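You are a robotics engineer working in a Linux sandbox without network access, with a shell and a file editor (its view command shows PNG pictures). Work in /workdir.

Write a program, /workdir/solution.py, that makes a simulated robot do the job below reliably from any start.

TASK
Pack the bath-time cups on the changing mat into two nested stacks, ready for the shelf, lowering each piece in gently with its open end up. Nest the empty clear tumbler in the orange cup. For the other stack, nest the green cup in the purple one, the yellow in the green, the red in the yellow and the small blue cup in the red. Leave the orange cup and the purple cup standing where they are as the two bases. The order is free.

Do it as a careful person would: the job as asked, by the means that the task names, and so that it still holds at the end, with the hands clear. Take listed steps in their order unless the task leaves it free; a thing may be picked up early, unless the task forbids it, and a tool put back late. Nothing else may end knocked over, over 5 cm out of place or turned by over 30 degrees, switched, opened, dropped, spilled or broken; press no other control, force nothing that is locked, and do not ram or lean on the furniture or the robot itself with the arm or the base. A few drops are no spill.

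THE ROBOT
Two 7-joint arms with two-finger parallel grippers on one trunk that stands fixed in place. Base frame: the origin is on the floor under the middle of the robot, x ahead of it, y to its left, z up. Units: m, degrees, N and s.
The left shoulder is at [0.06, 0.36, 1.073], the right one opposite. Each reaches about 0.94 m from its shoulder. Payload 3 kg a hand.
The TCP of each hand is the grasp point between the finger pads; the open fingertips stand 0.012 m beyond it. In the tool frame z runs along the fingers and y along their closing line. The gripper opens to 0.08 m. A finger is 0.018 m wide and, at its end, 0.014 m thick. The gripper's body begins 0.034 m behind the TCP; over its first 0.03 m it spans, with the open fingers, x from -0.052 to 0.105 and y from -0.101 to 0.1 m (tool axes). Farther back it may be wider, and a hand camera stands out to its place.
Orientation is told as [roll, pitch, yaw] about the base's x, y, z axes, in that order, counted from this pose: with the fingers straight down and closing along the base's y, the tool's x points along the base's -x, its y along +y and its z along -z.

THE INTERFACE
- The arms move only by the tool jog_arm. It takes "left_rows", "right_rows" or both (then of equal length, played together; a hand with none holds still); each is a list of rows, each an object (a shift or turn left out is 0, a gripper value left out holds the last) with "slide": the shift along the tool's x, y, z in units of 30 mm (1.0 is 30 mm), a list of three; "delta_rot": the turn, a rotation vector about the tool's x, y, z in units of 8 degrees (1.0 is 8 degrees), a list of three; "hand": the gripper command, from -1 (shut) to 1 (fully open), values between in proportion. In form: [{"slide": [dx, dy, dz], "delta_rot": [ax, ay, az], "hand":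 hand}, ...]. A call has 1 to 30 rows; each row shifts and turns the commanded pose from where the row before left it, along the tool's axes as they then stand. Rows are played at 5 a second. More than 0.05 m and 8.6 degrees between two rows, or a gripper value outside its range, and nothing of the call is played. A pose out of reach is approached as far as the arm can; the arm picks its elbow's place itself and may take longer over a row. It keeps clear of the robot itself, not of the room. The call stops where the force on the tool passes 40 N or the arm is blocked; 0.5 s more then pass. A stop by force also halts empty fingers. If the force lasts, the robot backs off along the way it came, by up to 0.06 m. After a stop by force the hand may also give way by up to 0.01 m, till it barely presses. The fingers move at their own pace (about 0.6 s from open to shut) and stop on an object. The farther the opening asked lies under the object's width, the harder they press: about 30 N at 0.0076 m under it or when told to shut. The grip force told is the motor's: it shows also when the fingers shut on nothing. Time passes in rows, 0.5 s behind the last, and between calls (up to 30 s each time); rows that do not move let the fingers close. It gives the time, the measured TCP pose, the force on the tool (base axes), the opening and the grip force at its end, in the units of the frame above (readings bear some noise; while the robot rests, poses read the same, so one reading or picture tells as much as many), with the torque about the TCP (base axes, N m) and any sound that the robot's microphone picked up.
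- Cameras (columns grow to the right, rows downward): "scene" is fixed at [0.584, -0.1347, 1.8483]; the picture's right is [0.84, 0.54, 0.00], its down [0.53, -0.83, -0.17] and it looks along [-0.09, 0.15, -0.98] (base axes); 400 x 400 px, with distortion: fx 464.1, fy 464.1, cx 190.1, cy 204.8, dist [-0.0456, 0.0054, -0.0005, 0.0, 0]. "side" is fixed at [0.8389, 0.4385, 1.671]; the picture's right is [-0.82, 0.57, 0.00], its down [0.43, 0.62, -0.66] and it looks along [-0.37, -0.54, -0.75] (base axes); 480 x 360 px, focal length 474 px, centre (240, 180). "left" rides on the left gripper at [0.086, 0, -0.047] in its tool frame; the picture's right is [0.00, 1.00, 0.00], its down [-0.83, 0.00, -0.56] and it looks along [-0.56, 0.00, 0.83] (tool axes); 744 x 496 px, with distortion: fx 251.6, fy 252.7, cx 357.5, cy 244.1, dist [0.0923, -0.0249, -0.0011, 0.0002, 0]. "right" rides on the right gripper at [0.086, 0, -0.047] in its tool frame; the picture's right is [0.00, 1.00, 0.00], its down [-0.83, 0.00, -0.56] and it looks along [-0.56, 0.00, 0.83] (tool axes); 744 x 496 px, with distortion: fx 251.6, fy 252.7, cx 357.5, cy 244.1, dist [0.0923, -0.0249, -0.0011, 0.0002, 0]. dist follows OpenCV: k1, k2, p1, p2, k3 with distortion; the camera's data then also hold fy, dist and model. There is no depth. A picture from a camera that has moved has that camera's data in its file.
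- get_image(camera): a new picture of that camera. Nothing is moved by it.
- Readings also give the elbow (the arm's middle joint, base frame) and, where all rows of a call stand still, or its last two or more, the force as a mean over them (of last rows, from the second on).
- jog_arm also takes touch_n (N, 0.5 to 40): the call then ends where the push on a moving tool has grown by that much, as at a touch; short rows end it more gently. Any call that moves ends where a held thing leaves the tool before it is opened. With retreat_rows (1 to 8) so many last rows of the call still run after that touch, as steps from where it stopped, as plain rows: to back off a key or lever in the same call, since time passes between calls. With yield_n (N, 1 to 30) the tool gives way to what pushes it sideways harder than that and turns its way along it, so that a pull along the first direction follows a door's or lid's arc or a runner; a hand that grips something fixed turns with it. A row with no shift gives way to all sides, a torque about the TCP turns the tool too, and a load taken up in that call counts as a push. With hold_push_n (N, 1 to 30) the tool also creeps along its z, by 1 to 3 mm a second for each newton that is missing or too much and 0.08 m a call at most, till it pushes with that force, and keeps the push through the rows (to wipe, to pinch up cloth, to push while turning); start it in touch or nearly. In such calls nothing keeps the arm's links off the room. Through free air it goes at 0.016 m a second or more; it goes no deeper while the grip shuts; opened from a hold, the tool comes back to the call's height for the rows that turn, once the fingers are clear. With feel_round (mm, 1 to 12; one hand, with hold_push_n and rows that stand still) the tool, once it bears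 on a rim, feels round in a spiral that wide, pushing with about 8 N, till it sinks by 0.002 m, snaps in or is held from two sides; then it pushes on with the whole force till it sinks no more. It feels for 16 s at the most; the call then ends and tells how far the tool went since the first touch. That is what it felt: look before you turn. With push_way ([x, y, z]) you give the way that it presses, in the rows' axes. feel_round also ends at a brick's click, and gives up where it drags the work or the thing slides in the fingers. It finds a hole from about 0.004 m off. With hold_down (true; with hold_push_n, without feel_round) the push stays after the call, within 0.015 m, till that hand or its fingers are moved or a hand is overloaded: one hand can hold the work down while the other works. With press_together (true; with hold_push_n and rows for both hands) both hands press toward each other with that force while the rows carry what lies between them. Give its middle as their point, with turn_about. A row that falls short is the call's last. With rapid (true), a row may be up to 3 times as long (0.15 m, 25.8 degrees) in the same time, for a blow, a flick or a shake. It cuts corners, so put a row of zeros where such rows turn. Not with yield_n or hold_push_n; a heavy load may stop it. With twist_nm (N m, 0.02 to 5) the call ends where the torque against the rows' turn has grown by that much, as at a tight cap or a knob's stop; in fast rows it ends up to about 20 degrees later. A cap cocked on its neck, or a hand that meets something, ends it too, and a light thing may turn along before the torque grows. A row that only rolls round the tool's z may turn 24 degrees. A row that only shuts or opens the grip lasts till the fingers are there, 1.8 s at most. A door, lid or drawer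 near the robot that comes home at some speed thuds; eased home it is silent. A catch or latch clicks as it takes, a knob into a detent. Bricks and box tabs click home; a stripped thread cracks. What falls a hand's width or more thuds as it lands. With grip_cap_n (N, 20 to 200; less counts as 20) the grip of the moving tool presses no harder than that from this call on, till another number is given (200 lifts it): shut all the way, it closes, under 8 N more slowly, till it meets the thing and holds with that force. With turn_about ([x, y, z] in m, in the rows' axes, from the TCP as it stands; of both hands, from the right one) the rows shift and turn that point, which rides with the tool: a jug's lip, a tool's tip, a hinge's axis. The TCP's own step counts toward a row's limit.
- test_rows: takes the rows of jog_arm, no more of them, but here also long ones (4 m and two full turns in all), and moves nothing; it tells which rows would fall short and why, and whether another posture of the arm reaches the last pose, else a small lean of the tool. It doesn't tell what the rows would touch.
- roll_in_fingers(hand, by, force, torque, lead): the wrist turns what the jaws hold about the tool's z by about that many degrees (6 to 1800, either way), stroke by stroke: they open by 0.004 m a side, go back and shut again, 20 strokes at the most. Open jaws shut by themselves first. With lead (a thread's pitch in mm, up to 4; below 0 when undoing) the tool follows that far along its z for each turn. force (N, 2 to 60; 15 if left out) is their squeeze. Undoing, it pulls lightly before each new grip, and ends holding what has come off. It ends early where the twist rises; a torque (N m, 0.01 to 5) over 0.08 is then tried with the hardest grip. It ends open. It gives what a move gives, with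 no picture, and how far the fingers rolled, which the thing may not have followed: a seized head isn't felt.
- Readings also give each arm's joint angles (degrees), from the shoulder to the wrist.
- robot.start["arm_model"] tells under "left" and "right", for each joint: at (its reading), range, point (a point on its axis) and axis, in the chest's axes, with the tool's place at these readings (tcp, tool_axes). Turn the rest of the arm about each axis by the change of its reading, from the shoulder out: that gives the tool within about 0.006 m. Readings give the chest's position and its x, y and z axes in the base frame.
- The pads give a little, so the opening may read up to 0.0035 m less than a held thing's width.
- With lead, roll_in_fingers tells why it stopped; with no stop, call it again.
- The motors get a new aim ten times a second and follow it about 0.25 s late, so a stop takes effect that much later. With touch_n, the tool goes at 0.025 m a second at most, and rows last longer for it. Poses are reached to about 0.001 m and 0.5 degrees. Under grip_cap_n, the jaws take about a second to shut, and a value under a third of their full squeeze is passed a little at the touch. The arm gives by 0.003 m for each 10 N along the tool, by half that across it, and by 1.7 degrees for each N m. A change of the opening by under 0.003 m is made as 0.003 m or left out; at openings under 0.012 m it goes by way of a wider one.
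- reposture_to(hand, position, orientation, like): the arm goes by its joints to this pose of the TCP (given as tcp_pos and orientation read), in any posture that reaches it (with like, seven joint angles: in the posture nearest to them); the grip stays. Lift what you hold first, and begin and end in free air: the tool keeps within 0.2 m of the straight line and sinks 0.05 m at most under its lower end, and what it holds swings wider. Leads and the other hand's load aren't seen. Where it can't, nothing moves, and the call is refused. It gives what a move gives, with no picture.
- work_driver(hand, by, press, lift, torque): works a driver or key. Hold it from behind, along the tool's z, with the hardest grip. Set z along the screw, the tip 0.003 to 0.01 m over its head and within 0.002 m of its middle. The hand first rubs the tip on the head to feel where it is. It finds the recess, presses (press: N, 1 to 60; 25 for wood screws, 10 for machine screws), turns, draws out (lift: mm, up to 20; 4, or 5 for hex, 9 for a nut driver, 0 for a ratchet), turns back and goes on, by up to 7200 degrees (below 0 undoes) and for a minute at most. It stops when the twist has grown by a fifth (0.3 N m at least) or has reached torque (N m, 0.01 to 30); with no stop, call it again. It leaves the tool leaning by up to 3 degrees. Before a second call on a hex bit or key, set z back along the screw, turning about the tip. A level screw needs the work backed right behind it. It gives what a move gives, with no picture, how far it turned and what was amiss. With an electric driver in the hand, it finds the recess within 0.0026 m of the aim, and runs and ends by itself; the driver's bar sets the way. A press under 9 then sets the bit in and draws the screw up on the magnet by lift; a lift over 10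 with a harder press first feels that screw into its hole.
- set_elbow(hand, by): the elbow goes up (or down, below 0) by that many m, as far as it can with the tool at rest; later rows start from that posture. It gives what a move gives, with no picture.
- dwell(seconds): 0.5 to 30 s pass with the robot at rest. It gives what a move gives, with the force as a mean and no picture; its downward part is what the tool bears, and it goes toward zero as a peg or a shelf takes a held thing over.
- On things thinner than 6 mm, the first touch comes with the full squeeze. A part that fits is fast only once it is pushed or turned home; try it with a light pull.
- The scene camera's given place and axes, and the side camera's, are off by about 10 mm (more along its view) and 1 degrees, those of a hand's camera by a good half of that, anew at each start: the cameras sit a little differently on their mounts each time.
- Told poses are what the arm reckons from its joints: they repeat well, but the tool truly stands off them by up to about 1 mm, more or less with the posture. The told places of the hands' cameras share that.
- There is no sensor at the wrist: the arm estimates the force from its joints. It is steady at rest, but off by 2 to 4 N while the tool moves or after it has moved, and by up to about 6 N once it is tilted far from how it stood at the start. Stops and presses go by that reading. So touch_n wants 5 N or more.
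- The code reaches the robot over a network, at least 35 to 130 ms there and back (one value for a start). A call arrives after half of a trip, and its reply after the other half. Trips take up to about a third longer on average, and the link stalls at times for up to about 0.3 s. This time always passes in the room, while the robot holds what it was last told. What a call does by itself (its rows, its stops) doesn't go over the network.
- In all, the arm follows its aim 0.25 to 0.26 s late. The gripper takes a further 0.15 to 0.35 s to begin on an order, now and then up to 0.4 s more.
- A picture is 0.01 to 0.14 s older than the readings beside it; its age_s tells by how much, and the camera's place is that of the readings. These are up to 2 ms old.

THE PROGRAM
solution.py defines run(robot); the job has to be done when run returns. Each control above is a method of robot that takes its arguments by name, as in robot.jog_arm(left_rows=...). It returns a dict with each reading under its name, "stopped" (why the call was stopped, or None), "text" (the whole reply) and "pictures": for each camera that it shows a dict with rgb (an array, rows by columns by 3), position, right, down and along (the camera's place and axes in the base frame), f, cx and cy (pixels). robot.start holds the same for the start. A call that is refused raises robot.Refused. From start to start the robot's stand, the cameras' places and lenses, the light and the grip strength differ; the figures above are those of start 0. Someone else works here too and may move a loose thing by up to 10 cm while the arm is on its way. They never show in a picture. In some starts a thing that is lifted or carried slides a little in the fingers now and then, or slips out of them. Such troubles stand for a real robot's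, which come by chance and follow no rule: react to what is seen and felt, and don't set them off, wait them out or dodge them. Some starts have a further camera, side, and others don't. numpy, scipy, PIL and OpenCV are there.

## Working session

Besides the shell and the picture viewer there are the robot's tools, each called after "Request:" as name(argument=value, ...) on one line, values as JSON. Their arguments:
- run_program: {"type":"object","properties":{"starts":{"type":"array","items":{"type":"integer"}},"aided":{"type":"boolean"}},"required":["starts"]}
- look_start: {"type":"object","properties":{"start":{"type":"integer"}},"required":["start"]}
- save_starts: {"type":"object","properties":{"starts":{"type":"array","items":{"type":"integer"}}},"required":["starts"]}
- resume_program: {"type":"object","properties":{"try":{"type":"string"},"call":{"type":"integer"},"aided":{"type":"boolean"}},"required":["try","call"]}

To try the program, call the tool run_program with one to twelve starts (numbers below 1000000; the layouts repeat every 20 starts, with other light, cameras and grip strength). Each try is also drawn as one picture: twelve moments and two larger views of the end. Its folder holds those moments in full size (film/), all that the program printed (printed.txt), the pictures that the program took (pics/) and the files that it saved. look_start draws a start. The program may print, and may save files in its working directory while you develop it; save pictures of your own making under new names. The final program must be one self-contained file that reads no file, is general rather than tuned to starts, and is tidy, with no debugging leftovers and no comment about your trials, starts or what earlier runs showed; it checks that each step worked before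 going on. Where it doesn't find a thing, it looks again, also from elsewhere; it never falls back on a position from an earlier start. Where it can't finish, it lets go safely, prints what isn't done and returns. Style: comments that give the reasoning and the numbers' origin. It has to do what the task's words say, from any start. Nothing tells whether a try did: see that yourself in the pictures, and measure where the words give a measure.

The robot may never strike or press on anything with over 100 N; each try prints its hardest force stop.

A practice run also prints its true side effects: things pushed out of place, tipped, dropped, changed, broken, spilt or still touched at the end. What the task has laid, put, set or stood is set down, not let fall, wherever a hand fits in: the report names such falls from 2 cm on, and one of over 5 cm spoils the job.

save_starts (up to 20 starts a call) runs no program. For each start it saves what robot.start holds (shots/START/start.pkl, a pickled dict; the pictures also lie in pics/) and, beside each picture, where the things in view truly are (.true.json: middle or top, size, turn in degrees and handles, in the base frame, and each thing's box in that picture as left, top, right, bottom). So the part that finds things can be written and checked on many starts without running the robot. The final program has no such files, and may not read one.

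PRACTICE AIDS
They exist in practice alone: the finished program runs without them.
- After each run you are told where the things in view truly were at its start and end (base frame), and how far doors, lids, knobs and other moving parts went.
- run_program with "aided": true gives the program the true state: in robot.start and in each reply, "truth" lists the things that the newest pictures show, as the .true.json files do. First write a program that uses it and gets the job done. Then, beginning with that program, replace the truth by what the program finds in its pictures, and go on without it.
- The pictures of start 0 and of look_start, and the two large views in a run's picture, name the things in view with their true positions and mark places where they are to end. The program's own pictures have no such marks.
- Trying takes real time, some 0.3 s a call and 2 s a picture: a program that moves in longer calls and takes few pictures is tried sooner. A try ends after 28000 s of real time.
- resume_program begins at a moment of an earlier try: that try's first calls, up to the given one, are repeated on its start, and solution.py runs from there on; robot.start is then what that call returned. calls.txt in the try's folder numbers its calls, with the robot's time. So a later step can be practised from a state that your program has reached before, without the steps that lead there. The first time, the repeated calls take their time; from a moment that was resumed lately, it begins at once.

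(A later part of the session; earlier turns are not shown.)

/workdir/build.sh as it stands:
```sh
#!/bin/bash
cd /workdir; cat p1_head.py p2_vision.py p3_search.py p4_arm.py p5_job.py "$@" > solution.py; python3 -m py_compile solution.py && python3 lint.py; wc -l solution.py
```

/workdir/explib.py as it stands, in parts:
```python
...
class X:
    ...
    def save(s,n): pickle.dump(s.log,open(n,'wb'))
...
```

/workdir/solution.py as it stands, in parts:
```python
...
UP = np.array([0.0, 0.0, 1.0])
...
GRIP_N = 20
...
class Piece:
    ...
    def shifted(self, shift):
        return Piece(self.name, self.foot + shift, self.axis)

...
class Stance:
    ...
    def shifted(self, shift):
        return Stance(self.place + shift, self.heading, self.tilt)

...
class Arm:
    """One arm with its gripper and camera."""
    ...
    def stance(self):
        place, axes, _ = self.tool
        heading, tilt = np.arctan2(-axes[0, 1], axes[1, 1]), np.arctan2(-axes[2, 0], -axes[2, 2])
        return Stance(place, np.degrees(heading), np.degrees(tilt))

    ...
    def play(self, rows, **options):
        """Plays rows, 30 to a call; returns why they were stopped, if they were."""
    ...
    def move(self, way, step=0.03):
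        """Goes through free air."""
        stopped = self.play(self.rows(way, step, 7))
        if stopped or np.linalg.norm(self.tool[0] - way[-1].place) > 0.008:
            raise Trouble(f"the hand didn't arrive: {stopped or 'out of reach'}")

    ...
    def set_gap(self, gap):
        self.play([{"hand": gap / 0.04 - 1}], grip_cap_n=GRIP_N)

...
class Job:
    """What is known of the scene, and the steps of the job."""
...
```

```bash
cd /workdir && cp solution.py final_027.py && cat > devwait.py <<'EOF'

# ---- DEV ONLY: the first piece is let go just after its lift, and the fingers are told to shut without waiting
_lal0 = Job.look_at_load
_ONCE = []
def _lal1(self):
    if not _ONCE:
        _ONCE.append(1)
        self.arm.move([self.arm.stance.shifted(-0.02 * UP)], 0.01)
        self.arm.set_gap(0.08)
        self.arm.move([self.arm.stance.shifted(0.045 * UP)], 0.01)
        self.arm.play([{"hand": -1, "slide": [0, 0, -0.05]}], grip_cap_n=GRIP_N)
        print('before the check: gap', self.arm.gap, 'force', self.arm.grip_force)
    return _lal0(self)
Job.look_at_load = _lal1
_w = Arm.wait
def _wait(self, s):
    a = self.gap; _w(self, s); print('waited: gap', a, '->', self.gap, 'force', self.grip_force)
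Arm.wait = _wait
EOF
./build.sh devwait.py
```

```text
1387 solution.py
```

Request:
run_program(starts=[214], aided=true)

```text
start 214: the program ran to its end; ended at 201 s after 168 calls; force stops 0; side effects: none; picture: runs/028_start214/film.png
truly, at the start (base frame, m): toothbrush glass middle [0.63, -0.09, 0.982], turned -90.0 degrees; stacking cup middle [0.89, -0.01, 0.949], turned -90.0 degrees; stacking cup middle [0.75, 0.09, 0.949], turned -90.0 degrees; stacking cup middle [0.77, -0.01, 0.949], turned -90.0 degrees; stacking cup middle [0.75, -0.11, 0.949], turned -90.0 degrees; stacking cup middle [0.64, 0.07, 0.949], turned -90.0 degrees; stacking cup middle [0.65, -0.01, 0.949], turned -90.0 degrees; water heater stop valve handle middle [0.953, -0.377, 1.231], turned to 90.0 degrees (shut 0.0, open 90.0)
truly, at the end (base frame, m): toothbrush glass middle [0.891, -0.011, 0.986], turned -130.0 degrees; stacking cup middle [0.89, -0.01, 0.949], turned -90.0 degrees; stacking cup middle [0.77, -0.01, 0.959], turned -144.0 degrees; stacking cup middle [0.77, -0.01, 0.949], turned -90.0 degrees; stacking cup middle [0.77, -0.01, 0.969], turned -110.0 degrees; stacking cup middle [0.77, -0.01, 0.979], turned -81.0 degrees; stacking cup middle [0.77, -0.01, 0.989], turned -91.0 degrees; wash corner light switch middle [0.336, -0.453, 1.12], turned to 7.0 degrees (shut -7.0, open 7.0); laundry light switch middle [0.336, -0.489, 1.12], turned to 7.0 degrees (shut -7.0, open 7.0); changing mat middle [0.898, -0.007, 0.949], turned -87.0 degrees
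truly, parts that move: water heater stop valve handle turns from 0 (shut) to 90 (open) degrees: 90 at the start, 90 to 90 on the way, 90 at the end; washing machine start button slides from 0 (shut) to 2 (open) mm: -0 at the start, -0 to -0 on the way, -0 at the end; baby powder flip cap turns from 0 (shut) to 150 (open) degrees: -0 at the start, -0 to -0 on the way, -0 at the end; cold water stop valve handle turns from 0 (shut) to 90 (open) degrees: 90 at the start, 90 to 90 on the way, 90 at the end; baby lotion flip cap turns from 0 (shut) to 150 (open) degrees: -0 at the start, -0 to -0 on the way, -0 at the end; wash corner light switch turns from -7 (shut) to 7 (open) degrees: 7 at the start, 7 to 7 on the way, 7 at the end; laundry light switch turns from -7 (shut) to 7 (open) degrees: 7 at the start, 7 to 7 on the way, 7 at the end
before the check: gap 0.0512 force 0.1
waited: gap 0.027 -> 0.0 force 24.9
the tumbler piece is not in the fingers
Both stacks are nested.
```

```bash
cd /workdir && ./build.sh && cmp solution.py final_027.py && md5sum solution.py && grep -c -i "DEV ONLY\|truth\|pickle" solution.py
```

```text
1369 solution.py
037c0c5bab63ceca1831257f5ace43d4  solution.py
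0
```

Request:
run_program(starts=[303,310,331,306,316,334,318,321,337,312,324,319], aided=false)

```text
start 303: the program ran to its end; ended at 160 s after 139 calls; force stops 0; side effects: none; picture: runs/029_start303/film.png
truly, at the start (base frame, m): toothbrush glass middle [0.615, -0.148, 0.982], turned -45.0 degrees; stacking cup middle [0.742, 0.092, 0.949], turned -45.0 degrees; stacking cup middle [0.573, 0.064, 0.949], turned -45.0 degrees; stacking cup middle [0.658, 0.007, 0.949], turned -45.0 degrees; stacking cup middle [0.714, -0.077, 0.949], turned -45.0 degrees; stacking cup middle [0.509, -0.028, 0.949], turned -45.0 degrees; stacking cup middle [0.573, -0.078, 0.949], turned -45.0 degrees; changing mat middle [0.746, 0.1, 0.949], turned -42.0 degrees; wash corner light switch middle [0.665, -0.612, 1.12], turned to 7.0 degrees (shut -7.0, open 7.0)
truly, at the end (base frame, m): toothbrush glass middle [0.743, 0.09, 0.986], turned -45.0 degrees; stacking cup middle [0.743, 0.092, 0.949], turned -45.0 degrees; stacking cup middle [0.658, 0.008, 0.959], turned -25.0 degrees; stacking cup middle [0.658, 0.008, 0.949], turned -45.0 degrees; stacking cup middle [0.658, 0.008, 0.969], turned -45.0 degrees; stacking cup middle [0.658, 0.007, 0.979], turned -46.0 degrees; stacking cup middle [0.658, 0.008, 0.989], turned -45.0 degrees; changing mat middle [0.746, 0.1, 0.949], turned -42.0 degrees
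truly, parts that move: wash corner light switch turns from -7 (shut) to 7 (open) degrees: 7 at the start, 7 to 7 on the way, 7 at the end; baby powder flip cap turns from 0 (shut) to 150 (open) degrees: -0 at the start, -0 to -0 on the way, -0 at the end; cold water stop valve handle turns from 0 (shut) to 90 (open) degrees: 90 at the start, 90 to 90 on the way, 90 at the end; baby lotion flip cap turns from 0 (shut) to 150 (open) degrees: -0 at the start, -0 to -0 on the way, -0 at the end
Both stacks are nested.

start 310: the program ran to its end; ended at 171 s after 136 calls; force stops 0; side effects: none; picture: runs/029_start310/film.png
truly, at the start (base frame, m): toothbrush glass middle [0.28, -0.49, 0.982], turned -90.0 degrees; stacking cup middle [0.54, -0.41, 0.949], turned -90.0 degrees; stacking cup middle [0.4, -0.31, 0.949], turned -90.0 degrees; stacking cup middle [0.42, -0.41, 0.949], turned -90.0 degrees; stacking cup middle [0.4, -0.51, 0.949], turned -90.0 degrees; stacking cup middle [0.29, -0.33, 0.949], turned -90.0 degrees; stacking cup middle [0.3, -0.41, 0.949], turned -90.0 degrees; changing mat middle [0.548, -0.407, 0.949], turned -87.0 degrees; toothpaste dispenser tongue middle [0.892, -0.078, 1.206], slid to -0.0 (shut 0.0, open 0.016); baby powder flip cap middle [0.669, -0.7, 1.014], turned to -0.0 degrees (shut 0.0, open 150.0); lid middle [0.54, -0.782, 0.983], turned -90.0 degrees; face serum pump middle [0.881, 0.004, 1.083], slid to -0.0 (shut 0.0, open 0.014)
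truly, at the end (base frame, m): toothbrush glass middle [0.543, -0.411, 0.986], turned -90.0 degrees; stacking cup middle [0.54, -0.41, 0.949], turned -90.0 degrees; stacking cup middle [0.421, -0.41, 0.959], turned -90.0 degrees; stacking cup middle [0.421, -0.41, 0.949], turned -90.0 degrees; stacking cup middle [0.421, -0.41, 0.968], turned -90.0 degrees; stacking cup middle [0.421, -0.41, 0.978], turned -90.0 degrees; stacking cup middle [0.421, -0.411, 0.988], turned -90.0 degrees; changing mat middle [0.548, -0.407, 0.949], turned -87.0 degrees; baby powder flip cap middle [0.669, -0.7, 1.014], turned to -0.0 degrees (shut 0.0, open 150.0); lid middle [0.54, -0.782, 0.983], turned -90.0 degrees; baby powder bottle middle [0.67, -0.7, 0.954], turned -90.0 degrees
truly, parts that move: toothpaste dispenser tongue slides from 0 (shut) to 16 (open) mm: -0 at the start, -0 to -0 on the way, -0 at the end; baby powder flip cap turns from 0 (shut) to 150 (open) degrees: -0 at the start, -0 to -0 on the way, -0 at the end; face serum pump slides from 0 (shut) to 14 (open) mm: -0 at the start, -0 to -0 on the way, -0 at the end; basin tap lever turns from 0 (shut) to 22 (open) degrees: -0 at the start, -0 to -0 on the way, -0 at the end; basin tap heat collar turns from -45 (shut) to 45 (open) degrees: 0 at the start, 0 to 0 on the way, 0 at the end
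Both stacks are nested.

start 331: the program ran to its end; ended at 160 s after 135 calls; force stops 0; side effects: none; picture: runs/029_start331/film.png
truly, at the start (base frame, m): toothbrush glass middle [0.63, -0.09, 0.982], turned -90.0 degrees; stacking cup middle [0.89, -0.01, 0.949], turned -90.0 degrees; stacking cup middle [0.75, 0.09, 0.949], turned -90.0 degrees; stacking cup middle [0.77, -0.01, 0.949], turned -90.0 degrees; stacking cup middle [0.75, -0.11, 0.949], turned -90.0 degrees; stacking cup middle [0.64, 0.07, 0.949], turned -90.0 degrees; stacking cup middle [0.65, -0.01, 0.949], turned -90.0 degrees; lid middle [0.89, -0.382, 0.983], turned -90.0 degrees; washing machine start button middle [0.658, -0.328, 0.795], slid to -0.0 (shut 0.0, open 0.002); water heater stop valve handle middle [0.953, -0.376, 1.231], turned to 90.0 degrees (shut 0.0, open 90.0); barrier cream tub middle [0.89, -0.382, 0.94], turned -90.0 degrees
truly, at the end (base frame, m): toothbrush glass middle [0.893, -0.01, 0.986], turned -90.0 degrees; stacking cup middle [0.89, -0.01, 0.949], turned -90.0 degrees; stacking cup middle [0.77, -0.01, 0.959], turned -90.0 degrees; stacking cup middle [0.77, -0.01, 0.949], turned -90.0 degrees; stacking cup middle [0.77, -0.01, 0.969], turned -110.0 degrees; stacking cup middle [0.77, -0.01, 0.978], turned -90.0 degrees; stacking cup middle [0.77, -0.01, 0.988], turned -90.0 degrees; wash corner light switch middle [0.337, -0.453, 1.12], turned to 7.0 degrees (shut -7.0, open 7.0); changing mat middle [0.898, -0.007, 0.949], turned -87.0 degrees
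truly, parts that move: washing machine start button slides from 0 (shut) to 2 (open) mm: -0 at the start, -0 to -0 on the way, -0 at the end; water heater stop valve handle turns from 0 (shut) to 90 (open) degrees: 90 at the start, 90 to 90 on the way, 90 at the end; baby powder flip cap turns from 0 (shut) to 150 (open) degrees: -0 at the start, -0 to -0 on the way, -0 at the end; cold water stop valve handle turns from 0 (shut) to 90 (open) degrees: 90 at the start, 90 to 90 on the way, 90 at the end; baby lotion flip cap turns from 0 (shut) to 150 (open) degrees: -0 at the start, -0 to -0 on the way, -0 at the end; wash corner light switch turns from -7 (shut) to 7 (open) degrees: 7 at the start, 7 to 7 on the way, 7 at the end
Both stacks are nested.

start 306: the program ran to its end; ended at 165 s after 140 calls; force stops 0; side effects: none; picture: runs/029_start306/film.png
truly, at the start (base frame, m): toothbrush glass middle [0.615, -0.148, 0.982], turned -45.0 degrees; stacking cup middle [0.742, 0.092, 0.949], turned -45.0 degrees; stacking cup middle [0.573, 0.064, 0.949], turned -45.0 degrees; stacking cup middle [0.658, 0.007, 0.949], turned -45.0 degrees; stacking cup middle [0.714, -0.078, 0.949], turned -45.0 degrees; stacking cup middle [0.509, -0.028, 0.949], turned -45.0 degrees; stacking cup middle [0.573, -0.078, 0.949], turned -45.0 degrees; wash corner light switch middle [0.664, -0.613, 1.12], turned to 7.0 degrees (shut -7.0, open 7.0); changing mat middle [0.746, 0.1, 0.949], turned -42.0 degrees
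truly, at the end (base frame, m): toothbrush glass middle [0.744, 0.091, 0.986], turned -44.0 degrees; stacking cup middle [0.742, 0.092, 0.949], turned -45.0 degrees; stacking cup middle [0.657, 0.007, 0.959], turned -24.0 degrees; stacking cup middle [0.657, 0.007, 0.949], turned -45.0 degrees; stacking cup middle [0.658, 0.007, 0.969], turned -45.0 degrees; stacking cup middle [0.658, 0.007, 0.978], turned -45.0 degrees; stacking cup middle [0.658, 0.007, 0.988], turned -44.0 degrees; changing mat middle [0.746, 0.1, 0.949], turned -42.0 degrees
truly, parts that move: wash corner light switch turns from -7 (shut) to 7 (open) degrees: 7 at the start, 7 to 7 on the way, 7 at the end; baby powder flip cap turns from 0 (shut) to 150 (open) degrees: -0 at the start, -0 to -0 on the way, -0 at the end; cold water stop valve handle turns from 0 (shut) to 90 (open) degrees: 90 at the start, 90 to 90 on the way, 90 at the end; baby lotion flip cap turns from 0 (shut) to 150 (open) degrees: -0 at the start, -0 to -0 on the way, -0 at the end; water heater stop valve handle turns from 0 (shut) to 90 (open) degrees: 90 at the start, 90 to 90 on the way, 90 at the end
Both stacks are nested.

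start 316: the program ran to its end; ended at 187 s after 156 calls; force stops 0; side effects: none; picture: runs/029_start316/film.png
truly, at the start (base frame, m): toothbrush glass middle [0.28, -0.49, 0.982], turned -90.0 degrees; stacking cup middle [0.54, -0.41, 0.949], turned -90.0 degrees; stacking cup middle [0.4, -0.31, 0.949], turned -90.0 degrees; stacking cup middle [0.42, -0.41, 0.949], turned -90.0 degrees; stacking cup middle [0.4, -0.51, 0.949], turned -90.0 degrees; stacking cup middle [0.29, -0.33, 0.949], turned -90.0 degrees; stacking cup middle [0.3, -0.41, 0.949], turned -90.0 degrees; toothpaste dispenser tongue middle [0.892, -0.078, 1.206], slid to -0.0 (shut 0.0, open 0.016); face serum pump middle [0.881, 0.004, 1.083], slid to -0.0 (shut 0.0, open 0.014); toothpaste tube middle [0.905, -0.078, 1.333], turned -90.0 degrees; changing mat middle [0.548, -0.407, 0.949], turned -87.0 degrees; basin tap lever middle [0.754, 0.258, 1.071], turned to -0.0 degrees (shut 0.0, open 22.0); face serum bottle middle [0.882, 0.005, 1.015], turned -70.0 degrees; basin tap heat collar middle [0.765, 0.258, 1.047], turned to 0.0 degrees (shut -45.0, open 45.0); water heater stop valve handle middle [0.603, -0.776, 1.231], turned to 90.0 degrees (shut 0.0, open 90.0); hair dryer middle [0.954, -0.172, 1.406], turned -90.0 degrees
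truly, at the end (base frame, m): toothbrush glass middle [0.54, -0.411, 0.986], turned -90.0 degrees; stacking cup middle [0.54, -0.41, 0.949], turned -90.0 degrees; stacking cup middle [0.422, -0.41, 0.959], turned -90.0 degrees; stacking cup middle [0.422, -0.41, 0.949], turned -90.0 degrees; stacking cup middle [0.422, -0.41, 0.968], turned -89.0 degrees; stacking cup middle [0.422, -0.411, 0.978], turned -90.0 degrees; stacking cup middle [0.422, -0.41, 0.988], turned -90.0 degrees; changing mat middle [0.548, -0.407, 0.949], turned -87.0 degrees; baby powder flip cap middle [0.669, -0.7, 1.014], turned to -0.0 degrees (shut 0.0, open 150.0); basin tap lever middle [0.754, 0.258, 1.071], turned to -0.0 degrees (shut 0.0, open 22.0); water heater stop valve handle middle [0.603, -0.776, 1.231], turned to 90.0 degrees (shut 0.0, open 90.0); lid middle [0.54, -0.782, 0.983], turned -90.0 degrees; patterned hand towel middle [0.53, 0.649, 1.201], its own corners [[0.404, 0.651, 1.012], [0.661, 0.637, 1.016], [0.656, 0.644, 1.045], [0.405, 0.656, 1.049]], 5% lying open; basin stopper middle [0.6, 0.283, 0.857], slid to 0.014 (shut 0.0, open 0.014); basin tap heat collar middle [0.765, 0.258, 1.047], turned to 0.0 degrees (shut -45.0, open 45.0); baby powder bottle middle [0.67, -0.7, 0.954], turned -90.0 degrees
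truly, parts that move: toothpaste dispenser tongue slides from 0 (shut) to 16 (open) mm: -0 at the start, -0 to -0 on the way, -0 at the end; face serum pump slides from 0 (shut) to 14 (open) mm: -0 at the start, -0 to -0 on the way, -0 at the end; basin tap lever turns from 0 (shut) to 22 (open) degrees: -0 at the start, -0 to -0 on the way, -0 at the end; basin tap heat collar turns from -45 (shut) to 45 (open) degrees: 0 at the start, 0 to 0 on the way, 0 at the end; water heater stop valve handle turns from 0 (shut) to 90 (open) degrees: 90 at the start, 90 to 90 on the way, 90 at the end; basin stopper slides from 0 (shut) to 14 (open) mm: 14 at the start, 14 to 14 on the way, 14 at the end; baby powder flip cap turns from 0 (shut) to 150 (open) degrees: -0 at the start, -0 to -0 on the way, -0 at the end; cold water stop valve handle turns from 0 (shut) to 90 (open) degrees: 90 at the start, 90 to 90 on the way, 90 at the end
the red piece doesn't sit in the yellow cup
Both stacks are nested.

start 334: the program ran to its end; ended at 161 s after 135 calls; force stops 0; side effects: none; picture: runs/029_start334/film.png
truly, at the start (base frame, m): toothbrush glass middle [0.63, -0.09, 0.982], turned -90.0 degrees; stacking cup middle [0.89, -0.01, 0.949], turned -90.0 degrees; stacking cup middle [0.75, 0.09, 0.949], turned -90.0 degrees; stacking cup middle [0.77, -0.01, 0.949], turned -90.0 degrees; stacking cup middle [0.75, -0.11, 0.949], turned -90.0 degrees; stacking cup middle [0.64, 0.07, 0.949], turned -90.0 degrees; stacking cup middle [0.65, -0.01, 0.949], turned -90.0 degrees; lid middle [0.89, -0.382, 0.983], turned -90.0 degrees; barrier cream tub middle [0.89, -0.382, 0.94], turned -90.0 degrees; washing machine start button middle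 [0.658, -0.328, 0.795], slid to -0.0 (shut 0.0, open 0.002); cold water stop valve handle middle [1.001, -0.377, 1.023], turned to 90.0 degrees (shut 0.0, open 90.0); baby powder flip cap middle [1.019, -0.3, 1.014], turned to -0.0 degrees (shut 0.0, open 150.0)
truly, at the end (base frame, m): toothbrush glass middle [0.891, -0.007, 0.986], turned -90.0 degrees; stacking cup middle [0.89, -0.01, 0.949], turned -90.0 degrees; stacking cup middle [0.77, -0.01, 0.959], turned -151.0 degrees; stacking cup middle [0.77, -0.01, 0.949], turned -90.0 degrees; stacking cup middle [0.77, -0.01, 0.969], turned -110.0 degrees; stacking cup middle [0.769, -0.01, 0.978], turned -80.0 degrees; stacking cup middle [0.77, -0.009, 0.988], turned -91.0 degrees; wash corner light switch middle [0.336, -0.453, 1.12], turned to 7.0 degrees (shut -7.0, open 7.0); laundry light switch middle [0.336, -0.489, 1.12], turned to 7.0 degrees (shut -7.0, open 7.0); changing mat middle [0.898, -0.007, 0.949], turned -87.0 degrees
truly, parts that move: washing machine start button slides from 0 (shut) to 2 (open) mm: -0 at the start, -0 to -0 on the way, -0 at the end; cold water stop valve handle turns from 0 (shut) to 90 (open) degrees: 90 at the start, 90 to 90 on the way, 90 at the end; baby powder flip cap turns from 0 (shut) to 150 (open) degrees: -0 at the start, -0 to -0 on the way, -0 at the end; water heater stop valve handle turns from 0 (shut) to 90 (open) degrees: 90 at the start, 90 to 90 on the way, 90 at the end; baby lotion flip cap turns from 0 (shut) to 150 (open) degrees: -0 at the start, -0 to -0 on the way, -0 at the end; wash corner light switch turns from -7 (shut) to 7 (open) degrees: 7 at the start, 7 to 7 on the way, 7 at the end; laundry light switch turns from -7 (shut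) to 7 (open) degrees: 7 at the start, 7 to 7 on the way, 7 at the end
Both stacks are nested.

start 318: the program ran to its end; ended at 167 s after 135 calls; force stops 0; side effects: none; picture: runs/029_start318/film.png
truly, at the start (base frame, m): toothbrush glass middle [0.58, -0.113, 0.982], turned -45.0 degrees; stacking cup middle [0.707, 0.127, 0.949], turned -45.0 degrees; stacking cup middle [0.537, 0.099, 0.949], turned -45.0 degrees; stacking cup middle [0.622, 0.042, 0.949], turned -45.0 degrees; stacking cup middle [0.679, -0.042, 0.949], turned -45.0 degrees; stacking cup middle [0.474, 0.007, 0.949], turned -45.0 degrees; stacking cup middle [0.537, -0.042, 0.949], turned -45.0 degrees; wash corner light switch middle [0.629, -0.577, 1.12], turned to 7.0 degrees (shut -7.0, open 7.0); toothpaste dispenser tongue middle [0.721, 0.611, 1.206], slid to -0.0 (shut 0.0, open 0.016); changing mat middle [0.711, 0.135, 0.949], turned -42.0 degrees; face serum pump middle [0.655, 0.661, 1.083], slid to -0.0 (shut 0.0, open 0.014); water heater stop valve handle middle [1.011, -0.087, 1.231], turned to 90.0 degrees (shut 0.0, open 90.0); face serum bottle middle [0.655, 0.663, 1.015], turned -25.0 degrees
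truly, at the end (base frame, m): toothbrush glass middle [0.708, 0.128, 0.986], turned -45.0 degrees; stacking cup middle [0.707, 0.127, 0.949], turned -45.0 degrees; stacking cup middle [0.622, 0.043, 0.959], turned -43.0 degrees; stacking cup middle [0.622, 0.043, 0.949], turned -45.0 degrees; stacking cup middle [0.622, 0.043, 0.969], turned -45.0 degrees; stacking cup middle [0.621, 0.043, 0.978], turned -45.0 degrees; stacking cup middle [0.621, 0.043, 0.988], turned -45.0 degrees; changing mat middle [0.711, 0.135, 0.949], turned -42.0 degrees; wash corner light switch middle [0.629, -0.577, 1.12], turned to 7.0 degrees (shut -7.0, open 7.0)
truly, parts that move: wash corner light switch turns from -7 (shut) to 7 (open) degrees: 7 at the start, 7 to 7 on the way, 7 at the end; toothpaste dispenser tongue slides from 0 (shut) to 16 (open) mm: -0 at the start, -0 to -0 on the way, -0 at the end; face serum pump slides from 0 (shut) to 14 (open) mm: -0 at the start, -0 to -0 on the way, -0 at the end; water heater stop valve handle turns from 0 (shut) to 90 (open) degrees: 90 at the start, 90 to 90 on the way, 90 at the end; baby powder flip cap turns from 0 (shut) to 150 (open) degrees: -0 at the start, -0 to -0 on the way, -0 at the end; cold water stop valve handle turns from 0 (shut) to 90 (open) degrees: 90 at the start, 90 to 90 on the way, 90 at the end
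Both stacks are nested.

start 321: the program ran to its end; ended at 165 s after 136 calls; force stops 0; side effects: none; picture: runs/029_start321/film.png
truly, at the start (base frame, m): toothbrush glass middle [0.28, -0.49, 0.982], turned -90.0 degrees; stacking cup middle [0.54, -0.41, 0.949], turned -90.0 degrees; stacking cup middle [0.4, -0.31, 0.949], turned -90.0 degrees; stacking cup middle [0.42, -0.41, 0.949], turned -90.0 degrees; stacking cup middle [0.4, -0.51, 0.949], turned -90.0 degrees; stacking cup middle [0.29, -0.33, 0.949], turned -90.0 degrees; stacking cup middle [0.3, -0.41, 0.949], turned -90.0 degrees; changing mat middle [0.548, -0.407, 0.949], turned -87.0 degrees; toothpaste dispenser tongue middle [0.892, -0.078, 1.206], slid to -0.0 (shut 0.0, open 0.016); baby powder flip cap middle [0.669, -0.7, 1.014], turned to -0.0 degrees (shut 0.0, open 150.0); face serum pump middle [0.881, 0.004, 1.083], slid to -0.0 (shut 0.0, open 0.014); lid middle [0.54, -0.782, 0.983], turned -90.0 degrees; basin tap lever middle [0.754, 0.258, 1.071], turned to -0.0 degrees (shut 0.0, open 22.0); baby powder bottle middle [0.67, -0.7, 0.954], turned -90.0 degrees; barrier cream tub middle [0.54, -0.782, 0.94], turned -90.0 degrees; cold water stop valve handle middle [0.651, -0.776, 1.023], turned to 90.0 degrees (shut 0.0, open 90.0)
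truly, at the end (base frame, m): toothbrush glass middle [0.542, -0.41, 0.986], turned -90.0 degrees; stacking cup middle [0.54, -0.41, 0.949], turned -90.0 degrees; stacking cup middle [0.42, -0.41, 0.959], turned -100.0 degrees; stacking cup middle [0.42, -0.41, 0.949], turned -90.0 degrees; stacking cup middle [0.42, -0.41, 0.968], turned -89.0 degrees; stacking cup middle [0.42, -0.41, 0.977], turned -90.0 degrees; stacking cup middle [0.42, -0.41, 0.988], turned -90.0 degrees; changing mat middle [0.548, -0.407, 0.949], turned -87.0 degrees; baby powder flip cap middle [0.669, -0.7, 1.014], turned to -0.0 degrees (shut 0.0, open 150.0); basin tap lever middle [0.754, 0.258, 1.071], turned to -0.0 degrees (shut 0.0, open 22.0); lid middle [0.54, -0.782, 0.983], turned -90.0 degrees
truly, parts that move: toothpaste dispenser tongue slides from 0 (shut) to 16 (open) mm: -0 at the start, -0 to -0 on the way, -0 at the end; baby powder flip cap turns from 0 (shut) to 150 (open) degrees: -0 at the start, -0 to -0 on the way, -0 at the end; face serum pump slides from 0 (shut) to 14 (open) mm: -0 at the start, -0 to -0 on the way, -0 at the end; basin tap lever turns from 0 (shut) to 22 (open) degrees: -0 at the start, -0 to -0 on the way, -0 at the end; cold water stop valve handle turns from 0 (shut) to 90 (open) degrees: 90 at the start, 90 to 90 on the way, 90 at the end; basin tap heat collar turns from -45 (shut) to 45 (open) degrees: 0 at the start, 0 to 0 on the way, 0 at the end; baby lotion flip cap turns from 0 (shut) to 150 (open) degrees: -0 at the start, -0 to -0 on the way, -0 at the end
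Both stacks are nested.

start 337: the program ran to its end; ended at 158 s after 140 calls; force stops 0; side effects: none; picture: runs/029_start337/film.png
truly, at the start (base frame, m): toothbrush glass middle [0.63, -0.09, 0.982], turned -90.0 degrees; stacking cup middle [0.89, -0.01, 0.949], turned -90.0 degrees; stacking cup middle [0.75, 0.09, 0.949], turned -90.0 degrees; stacking cup middle [0.77, -0.01, 0.949], turned -90.0 degrees; stacking cup middle [0.75, -0.11, 0.949], turned -90.0 degrees; stacking cup middle [0.64, 0.07, 0.949], turned -90.0 degrees; stacking cup middle [0.65, -0.01, 0.949], turned -90.0 degrees
truly, at the end (base frame, m): toothbrush glass middle [0.889, -0.01, 0.986], turned -91.0 degrees; stacking cup middle [0.89, -0.01, 0.949], turned -90.0 degrees; stacking cup middle [0.77, -0.01, 0.959], turned -140.0 degrees; stacking cup middle [0.77, -0.01, 0.949], turned -90.0 degrees; stacking cup middle [0.77, -0.01, 0.969], turned -111.0 degrees; stacking cup middle [0.771, -0.01, 0.978], turned -80.0 degrees; stacking cup middle [0.77, -0.01, 0.988], turned -89.0 degrees; wash corner light switch middle [0.337, -0.453, 1.12], turned to 7.0 degrees (shut -7.0, open 7.0); changing mat middle [0.898, -0.007, 0.949], turned -87.0 degrees
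truly, parts that move: baby powder flip cap turns from 0 (shut) to 150 (open) degrees: -0 at the start, -0 to -0 on the way, -0 at the end; cold water stop valve handle turns from 0 (shut) to 90 (open) degrees: 90 at the start, 90 to 90 on the way, 90 at the end; water heater stop valve handle turns from 0 (shut) to 90 (open) degrees: 90 at the start, 90 to 90 on the way, 90 at the end; baby lotion flip cap turns from 0 (shut) to 150 (open) degrees: -0 at the start, -0 to -0 on the way, -0 at the end; wash corner light switch turns from -7 (shut) to 7 (open) degrees: 7 at the start, 7 to 7 on the way, 7 at the end
Both stacks are nested.

start 312: the program ran to its end; ended at 168 s after 135 calls; force stops 0; side effects: none; picture: runs/029_start312/film.png
truly, at the start (base frame, m): toothbrush glass middle [0.615, -0.148, 0.982], turned -45.0 degrees; stacking cup middle [0.742, 0.092, 0.949], turned -45.0 degrees; stacking cup middle [0.573, 0.064, 0.949], turned -45.0 degrees; stacking cup middle [0.658, 0.007, 0.949], turned -45.0 degrees; stacking cup middle [0.714, -0.077, 0.949], turned -45.0 degrees; stacking cup middle [0.509, -0.028, 0.949], turned -45.0 degrees; stacking cup middle [0.573, -0.078, 0.949], turned -45.0 degrees; wash corner light switch middle [0.665, -0.612, 1.12], turned to 7.0 degrees (shut -7.0, open 7.0); changing mat middle [0.746, 0.1, 0.949], turned -42.0 degrees
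truly, at the end (base frame, m): toothbrush glass middle [0.739, 0.094, 0.986], turned -44.0 degrees; stacking cup middle [0.742, 0.092, 0.949], turned -45.0 degrees; stacking cup middle [0.658, 0.007, 0.959], turned -55.0 degrees; stacking cup middle [0.658, 0.007, 0.949], turned -45.0 degrees; stacking cup middle [0.658, 0.007, 0.968], turned -45.0 degrees; stacking cup middle [0.658, 0.007, 0.978], turned -43.0 degrees; stacking cup middle [0.658, 0.008, 0.988], turned -40.0 degrees; changing mat middle [0.746, 0.1, 0.949], turned -42.0 degrees; wash corner light switch middle [0.665, -0.612, 1.12], turned to 7.0 degrees (shut -7.0, open 7.0)
truly, parts that move: wash corner light switch turns from -7 (shut) to 7 (open) degrees: 7 at the start, 7 to 7 on the way, 7 at the end; baby powder flip cap turns from 0 (shut) to 150 (open) degrees: -0 at the start, -0 to -0 on the way, -0 at the end; cold water stop valve handle turns from 0 (shut) to 90 (open) degrees: 90 at the start, 90 to 90 on the way, 90 at the end; water heater stop valve handle turns from 0 (shut) to 90 (open) degrees: 90 at the start, 90 to 90 on the way, 90 at the end; baby lotion flip cap turns from 0 (shut) to 150 (open) degrees: -0 at the start, -0 to -0 on the way, -0 at the end
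Both stacks are nested.

start 324: the program ran to its end; ended at 162 s after 136 calls; force stops 0; side effects: none; picture: runs/029_start324/film.png
truly, at the start (base frame, m): toothbrush glass middle [0.28, -0.49, 0.982], turned -90.0 degrees; stacking cup middle [0.54, -0.41, 0.949], turned -90.0 degrees; stacking cup middle [0.4, -0.31, 0.949], turned -90.0 degrees; stacking cup middle [0.42, -0.41, 0.949], turned -90.0 degrees; stacking cup middle [0.4, -0.51, 0.949], turned -90.0 degrees; stacking cup middle [0.29, -0.33, 0.949], turned -90.0 degrees; stacking cup middle [0.3, -0.41, 0.949], turned -90.0 degrees; changing mat middle [0.548, -0.407, 0.949], turned -87.0 degrees; water heater stop valve handle middle [0.603, -0.776, 1.231], turned to 90.0 degrees (shut 0.0, open 90.0); face serum pump middle [0.881, 0.004, 1.083], slid to -0.0 (shut 0.0, open 0.014); baby powder flip cap middle [0.669, -0.7, 1.014], turned to -0.0 degrees (shut 0.0, open 150.0); lid middle [0.54, -0.782, 0.983], turned -90.0 degrees
truly, at the end (base frame, m): toothbrush glass middle [0.542, -0.412, 0.986], turned -90.0 degrees; stacking cup middle [0.54, -0.41, 0.949], turned -90.0 degrees; stacking cup middle [0.42, -0.41, 0.959], turned -90.0 degrees; stacking cup middle [0.42, -0.41, 0.949], turned -90.0 degrees; stacking cup middle [0.42, -0.41, 0.969], turned -90.0 degrees; stacking cup middle [0.42, -0.41, 0.978], turned -90.0 degrees; stacking cup middle [0.42, -0.41, 0.988], turned -90.0 degrees; changing mat middle [0.548, -0.407, 0.949], turned -87.0 degrees; basin tap lever middle [0.754, 0.258, 1.071], turned to -0.0 degrees (shut 0.0, open 22.0); basin stopper middle [0.6, 0.283, 0.857], slid to 0.014 (shut 0.0, open 0.014); patterned hand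 towel middle [0.53, 0.649, 1.201], its own corners [[0.404, 0.651, 1.012], [0.661, 0.637, 1.016], [0.656, 0.644, 1.045], [0.405, 0.656, 1.049]], 5% lying open; basin tap heat collar middle [0.765, 0.258, 1.047], turned to 0.0 degrees (shut -45.0, open 45.0); lid middle [0.54, -0.782, 0.983], turned -90.0 degrees
truly, parts that move: water heater stop valve handle turns from 0 (shut) to 90 (open) degrees: 90 at the start, 90 to 90 on the way, 90 at the end; face serum pump slides from 0 (shut) to 14 (open) mm: -0 at the start, -0 to -0 on the way, -0 at the end; baby powder flip cap turns from 0 (shut) to 150 (open) degrees: -0 at the start, -0 to -0 on the way, -0 at the end; basin tap lever turns from 0 (shut) to 22 (open) degrees: -0 at the start, -0 to -0 on the way, -0 at the end; basin tap heat collar turns from -45 (shut) to 45 (open) degrees: 0 at the start, 0 to 0 on the way, 0 at the end; basin stopper slides from 0 (shut) to 14 (open) mm: 14 at the start, 14 to 14 on the way, 14 at the end
Both stacks are nested.

start 319: the program ran to its end; ended at 160 s after 136 calls; force stops 0; side effects: none; picture: runs/029_start319/film.png
truly, at the start (base frame, m): toothbrush glass middle [0.58, -0.113, 0.982], turned -45.0 degrees; stacking cup middle [0.707, 0.128, 0.949], turned -45.0 degrees; stacking cup middle [0.537, 0.099, 0.949], turned -45.0 degrees; stacking cup middle [0.622, 0.043, 0.949], turned -45.0 degrees; stacking cup middle [0.679, -0.042, 0.949], turned -45.0 degrees; stacking cup middle [0.474, 0.007, 0.949], turned -45.0 degrees; stacking cup middle [0.537, -0.042, 0.949], turned -45.0 degrees; changing mat middle [0.711, 0.135, 0.949], turned -42.0 degrees; washing machine cord middle [0.987, 0.47, 1.222]; face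 serum bottle middle [0.655, 0.663, 1.015], turned -25.0 degrees
truly, at the end (base frame, m): toothbrush glass middle [0.71, 0.127, 0.986], turned -44.0 degrees; stacking cup middle [0.707, 0.128, 0.949], turned -45.0 degrees; stacking cup middle [0.624, 0.043, 0.959], turned -25.0 degrees; stacking cup middle [0.624, 0.043, 0.949], turned -45.0 degrees; stacking cup middle [0.624, 0.044, 0.969], turned -45.0 degrees; stacking cup middle [0.624, 0.044, 0.978], turned -46.0 degrees; stacking cup middle [0.624, 0.043, 0.988], turned -39.0 degrees; changing mat middle [0.711, 0.135, 0.949], turned -42.0 degrees; wash corner light switch middle [0.629, -0.577, 1.12], turned to 7.0 degrees (shut -7.0, open 7.0); baby powder flip cap middle [1.004, 0.014, 1.014], turned to -0.0 degrees (shut 0.0, open 150.0)
truly, parts that move: wash corner light switch turns from -7 (shut) to 7 (open) degrees: 7 at the start, 7 to 7 on the way, 7 at the end; baby powder flip cap turns from 0 (shut) to 150 (open) degrees: -0 at the start, -0 to -0 on the way, -0 at the end; cold water stop valve handle turns from 0 (shut) to 90 (open) degrees: 90 at the start, 90 to 90 on the way, 90 at the end; baby lotion flip cap turns from 0 (shut) to 150 (open) degrees: -0 at the start, -0 to -0 on the way, -0 at the end
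Both stacks are nested.
```

```bash
cd /workdir && md5sum solution.py runs/029_start316/solution.py && sed -n 88,135p runs/029_start316/calls.txt | awk '{printf "%s:%s:%s  ", $1,$2,$4}'; echo; ls runs/029_start316/pics/*_right.png | wc -l; python3 - <<'EOF'
from PIL import Image, ImageDraw
import glob
fs=sorted(glob.glob('runs/029_start316/pics/*_right.png'))
fs=fs[1:]
sel=fs[29:41]
m=Image.new('RGB',(4*400,3*267))
for i,f in enumerate(sel):
    im=Image.open(f).convert('RGB').resize((400,267)); ImageDraw.Draw(im).text((4,4),f[-13:-10],fill=(255,0,255))
    m.paste(im,((i%4)*400,(i//4)*267))
m.save('view/316_red.png')
EOF
```

```text
037c0c5bab63ceca1831257f5ace43d4  solution.py
037c0c5bab63ceca1831257f5ace43d4  runs/029_start316/solution.py
88:109.3:test_rows  89:111.5:jog_arm  90:112.7:jog_arm  91:112.8:get_image  92:115.0:jog_arm  93:115.1:get_image  94:117.1:jog_arm  95:117.2:get_image  96:119.0:jog_arm  97:120.2:jog_arm  98:120.2:get_image  99:120.4:test_rows  100:123.4:jog_arm  101:123.4:get_image  102:124.5:jog_arm  103:127.3:jog_arm  104:127.3:get_image  105:128.4:jog_arm  106:130.2:jog_arm  107:130.2:get_image  108:131.7:jog_arm  109:132.7:jog_arm  110:132.7:test_rows  111:134.7:jog_arm  112:134.8:get_image  113:134.9:test_rows  114:137.4:jog_arm  115:137.5:get_image  116:137.6:test_rows  117:140.6:jog_arm  118:140.6:get_image  119:140.7:test_rows  120:143.3:jog_arm  121:143.3:get_image  122:151.8:test_rows  123:151.9:test_rows  124:154.0:jog_arm  125:155.6:jog_arm  126:155.7:get_image  127:157.9:jog_arm  128:158.0:get_image  129:160.0:jog_arm  130:160.1:get_image  131:161.9:jog_arm  132:163.1:jog_arm  133:163.2:get_image  134:163.3:test_rows  135:166.3:jog_arm  
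49
```

View /workdir/view/316_red.png

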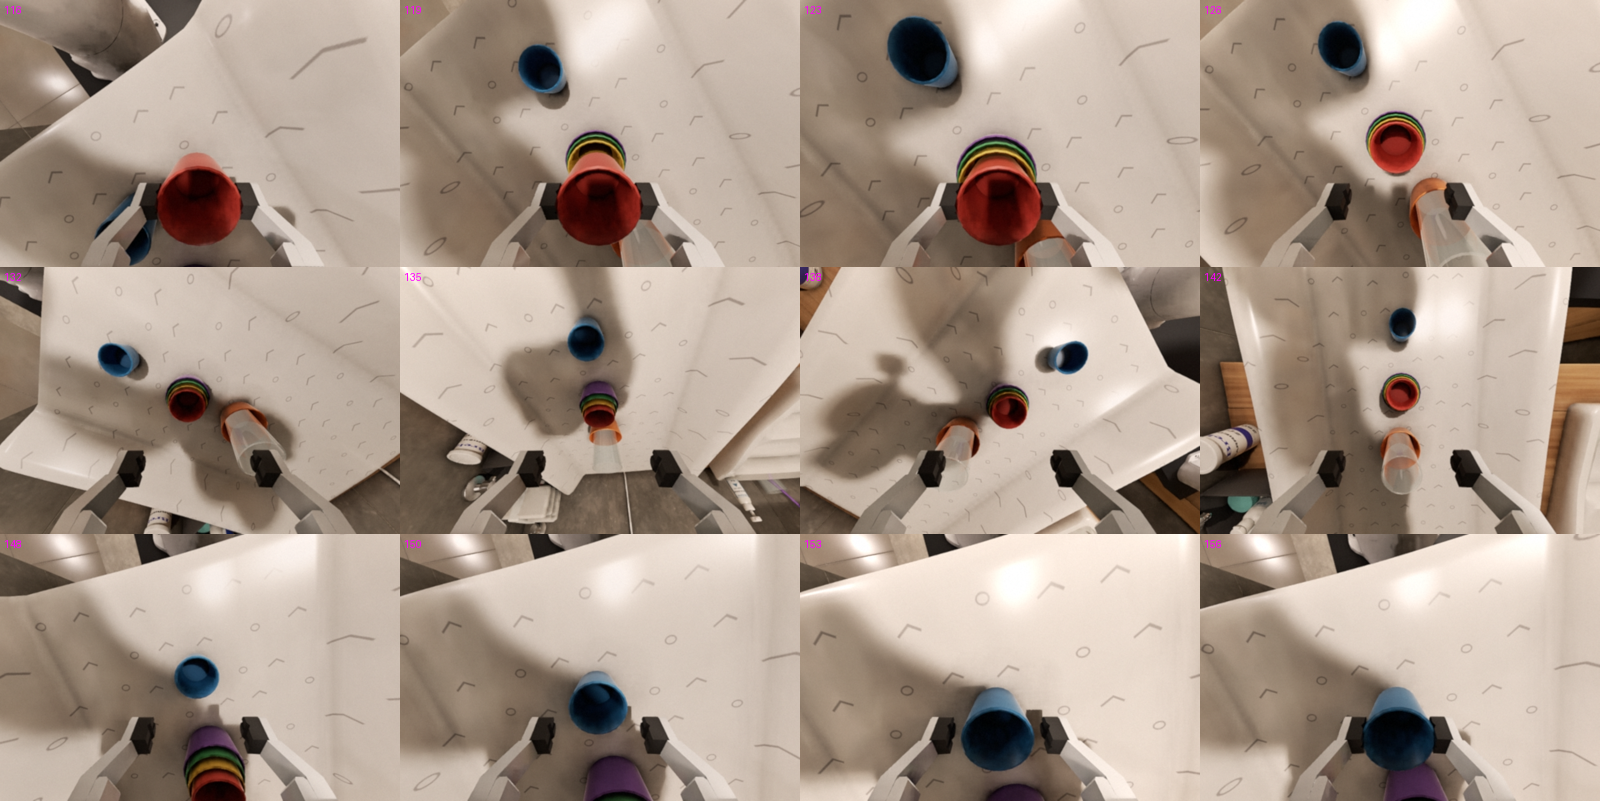

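View /workdir/runs/029_start316/film.png

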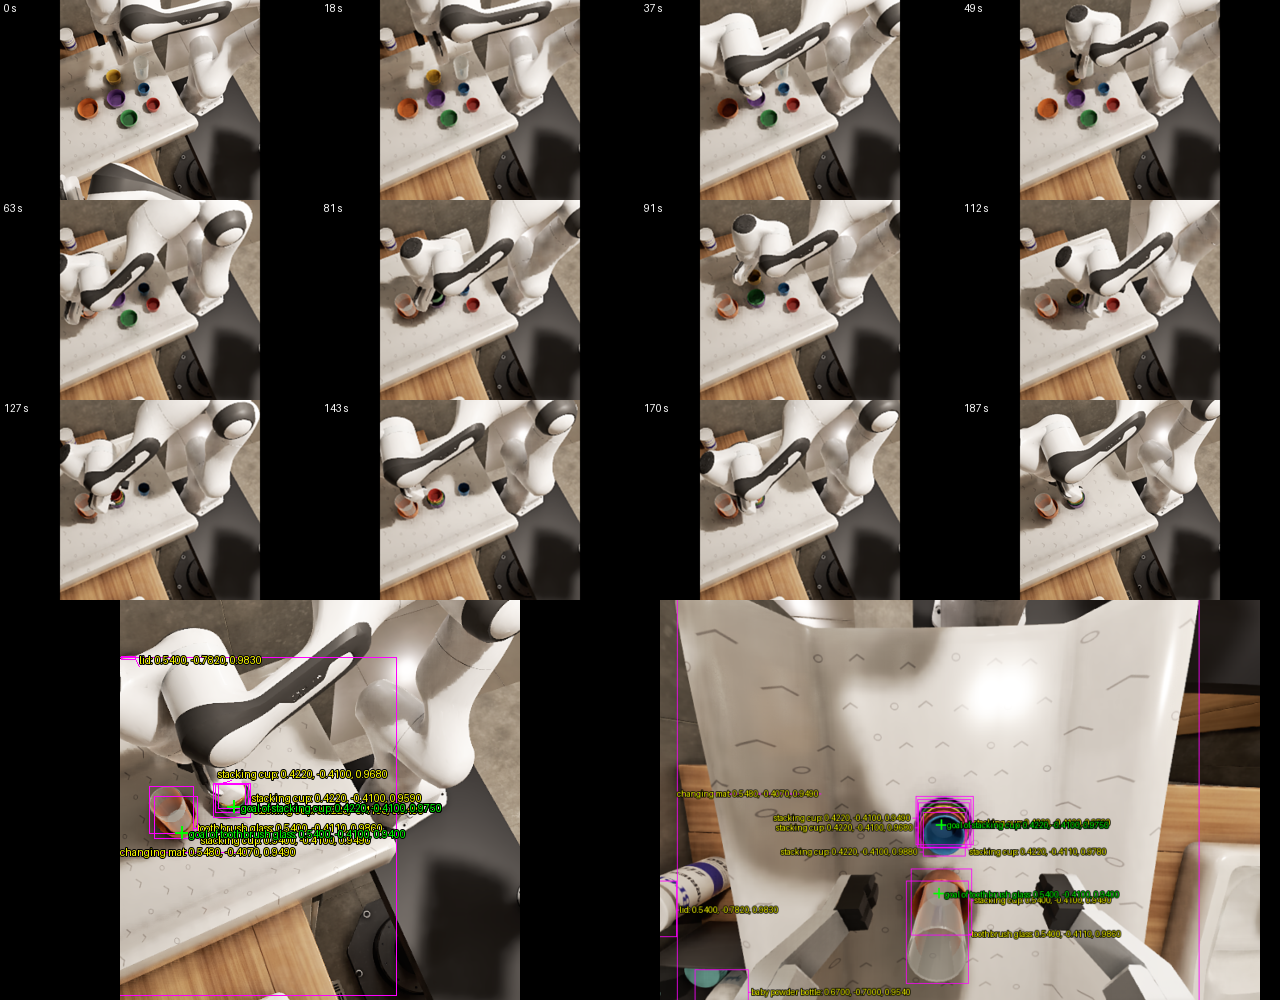

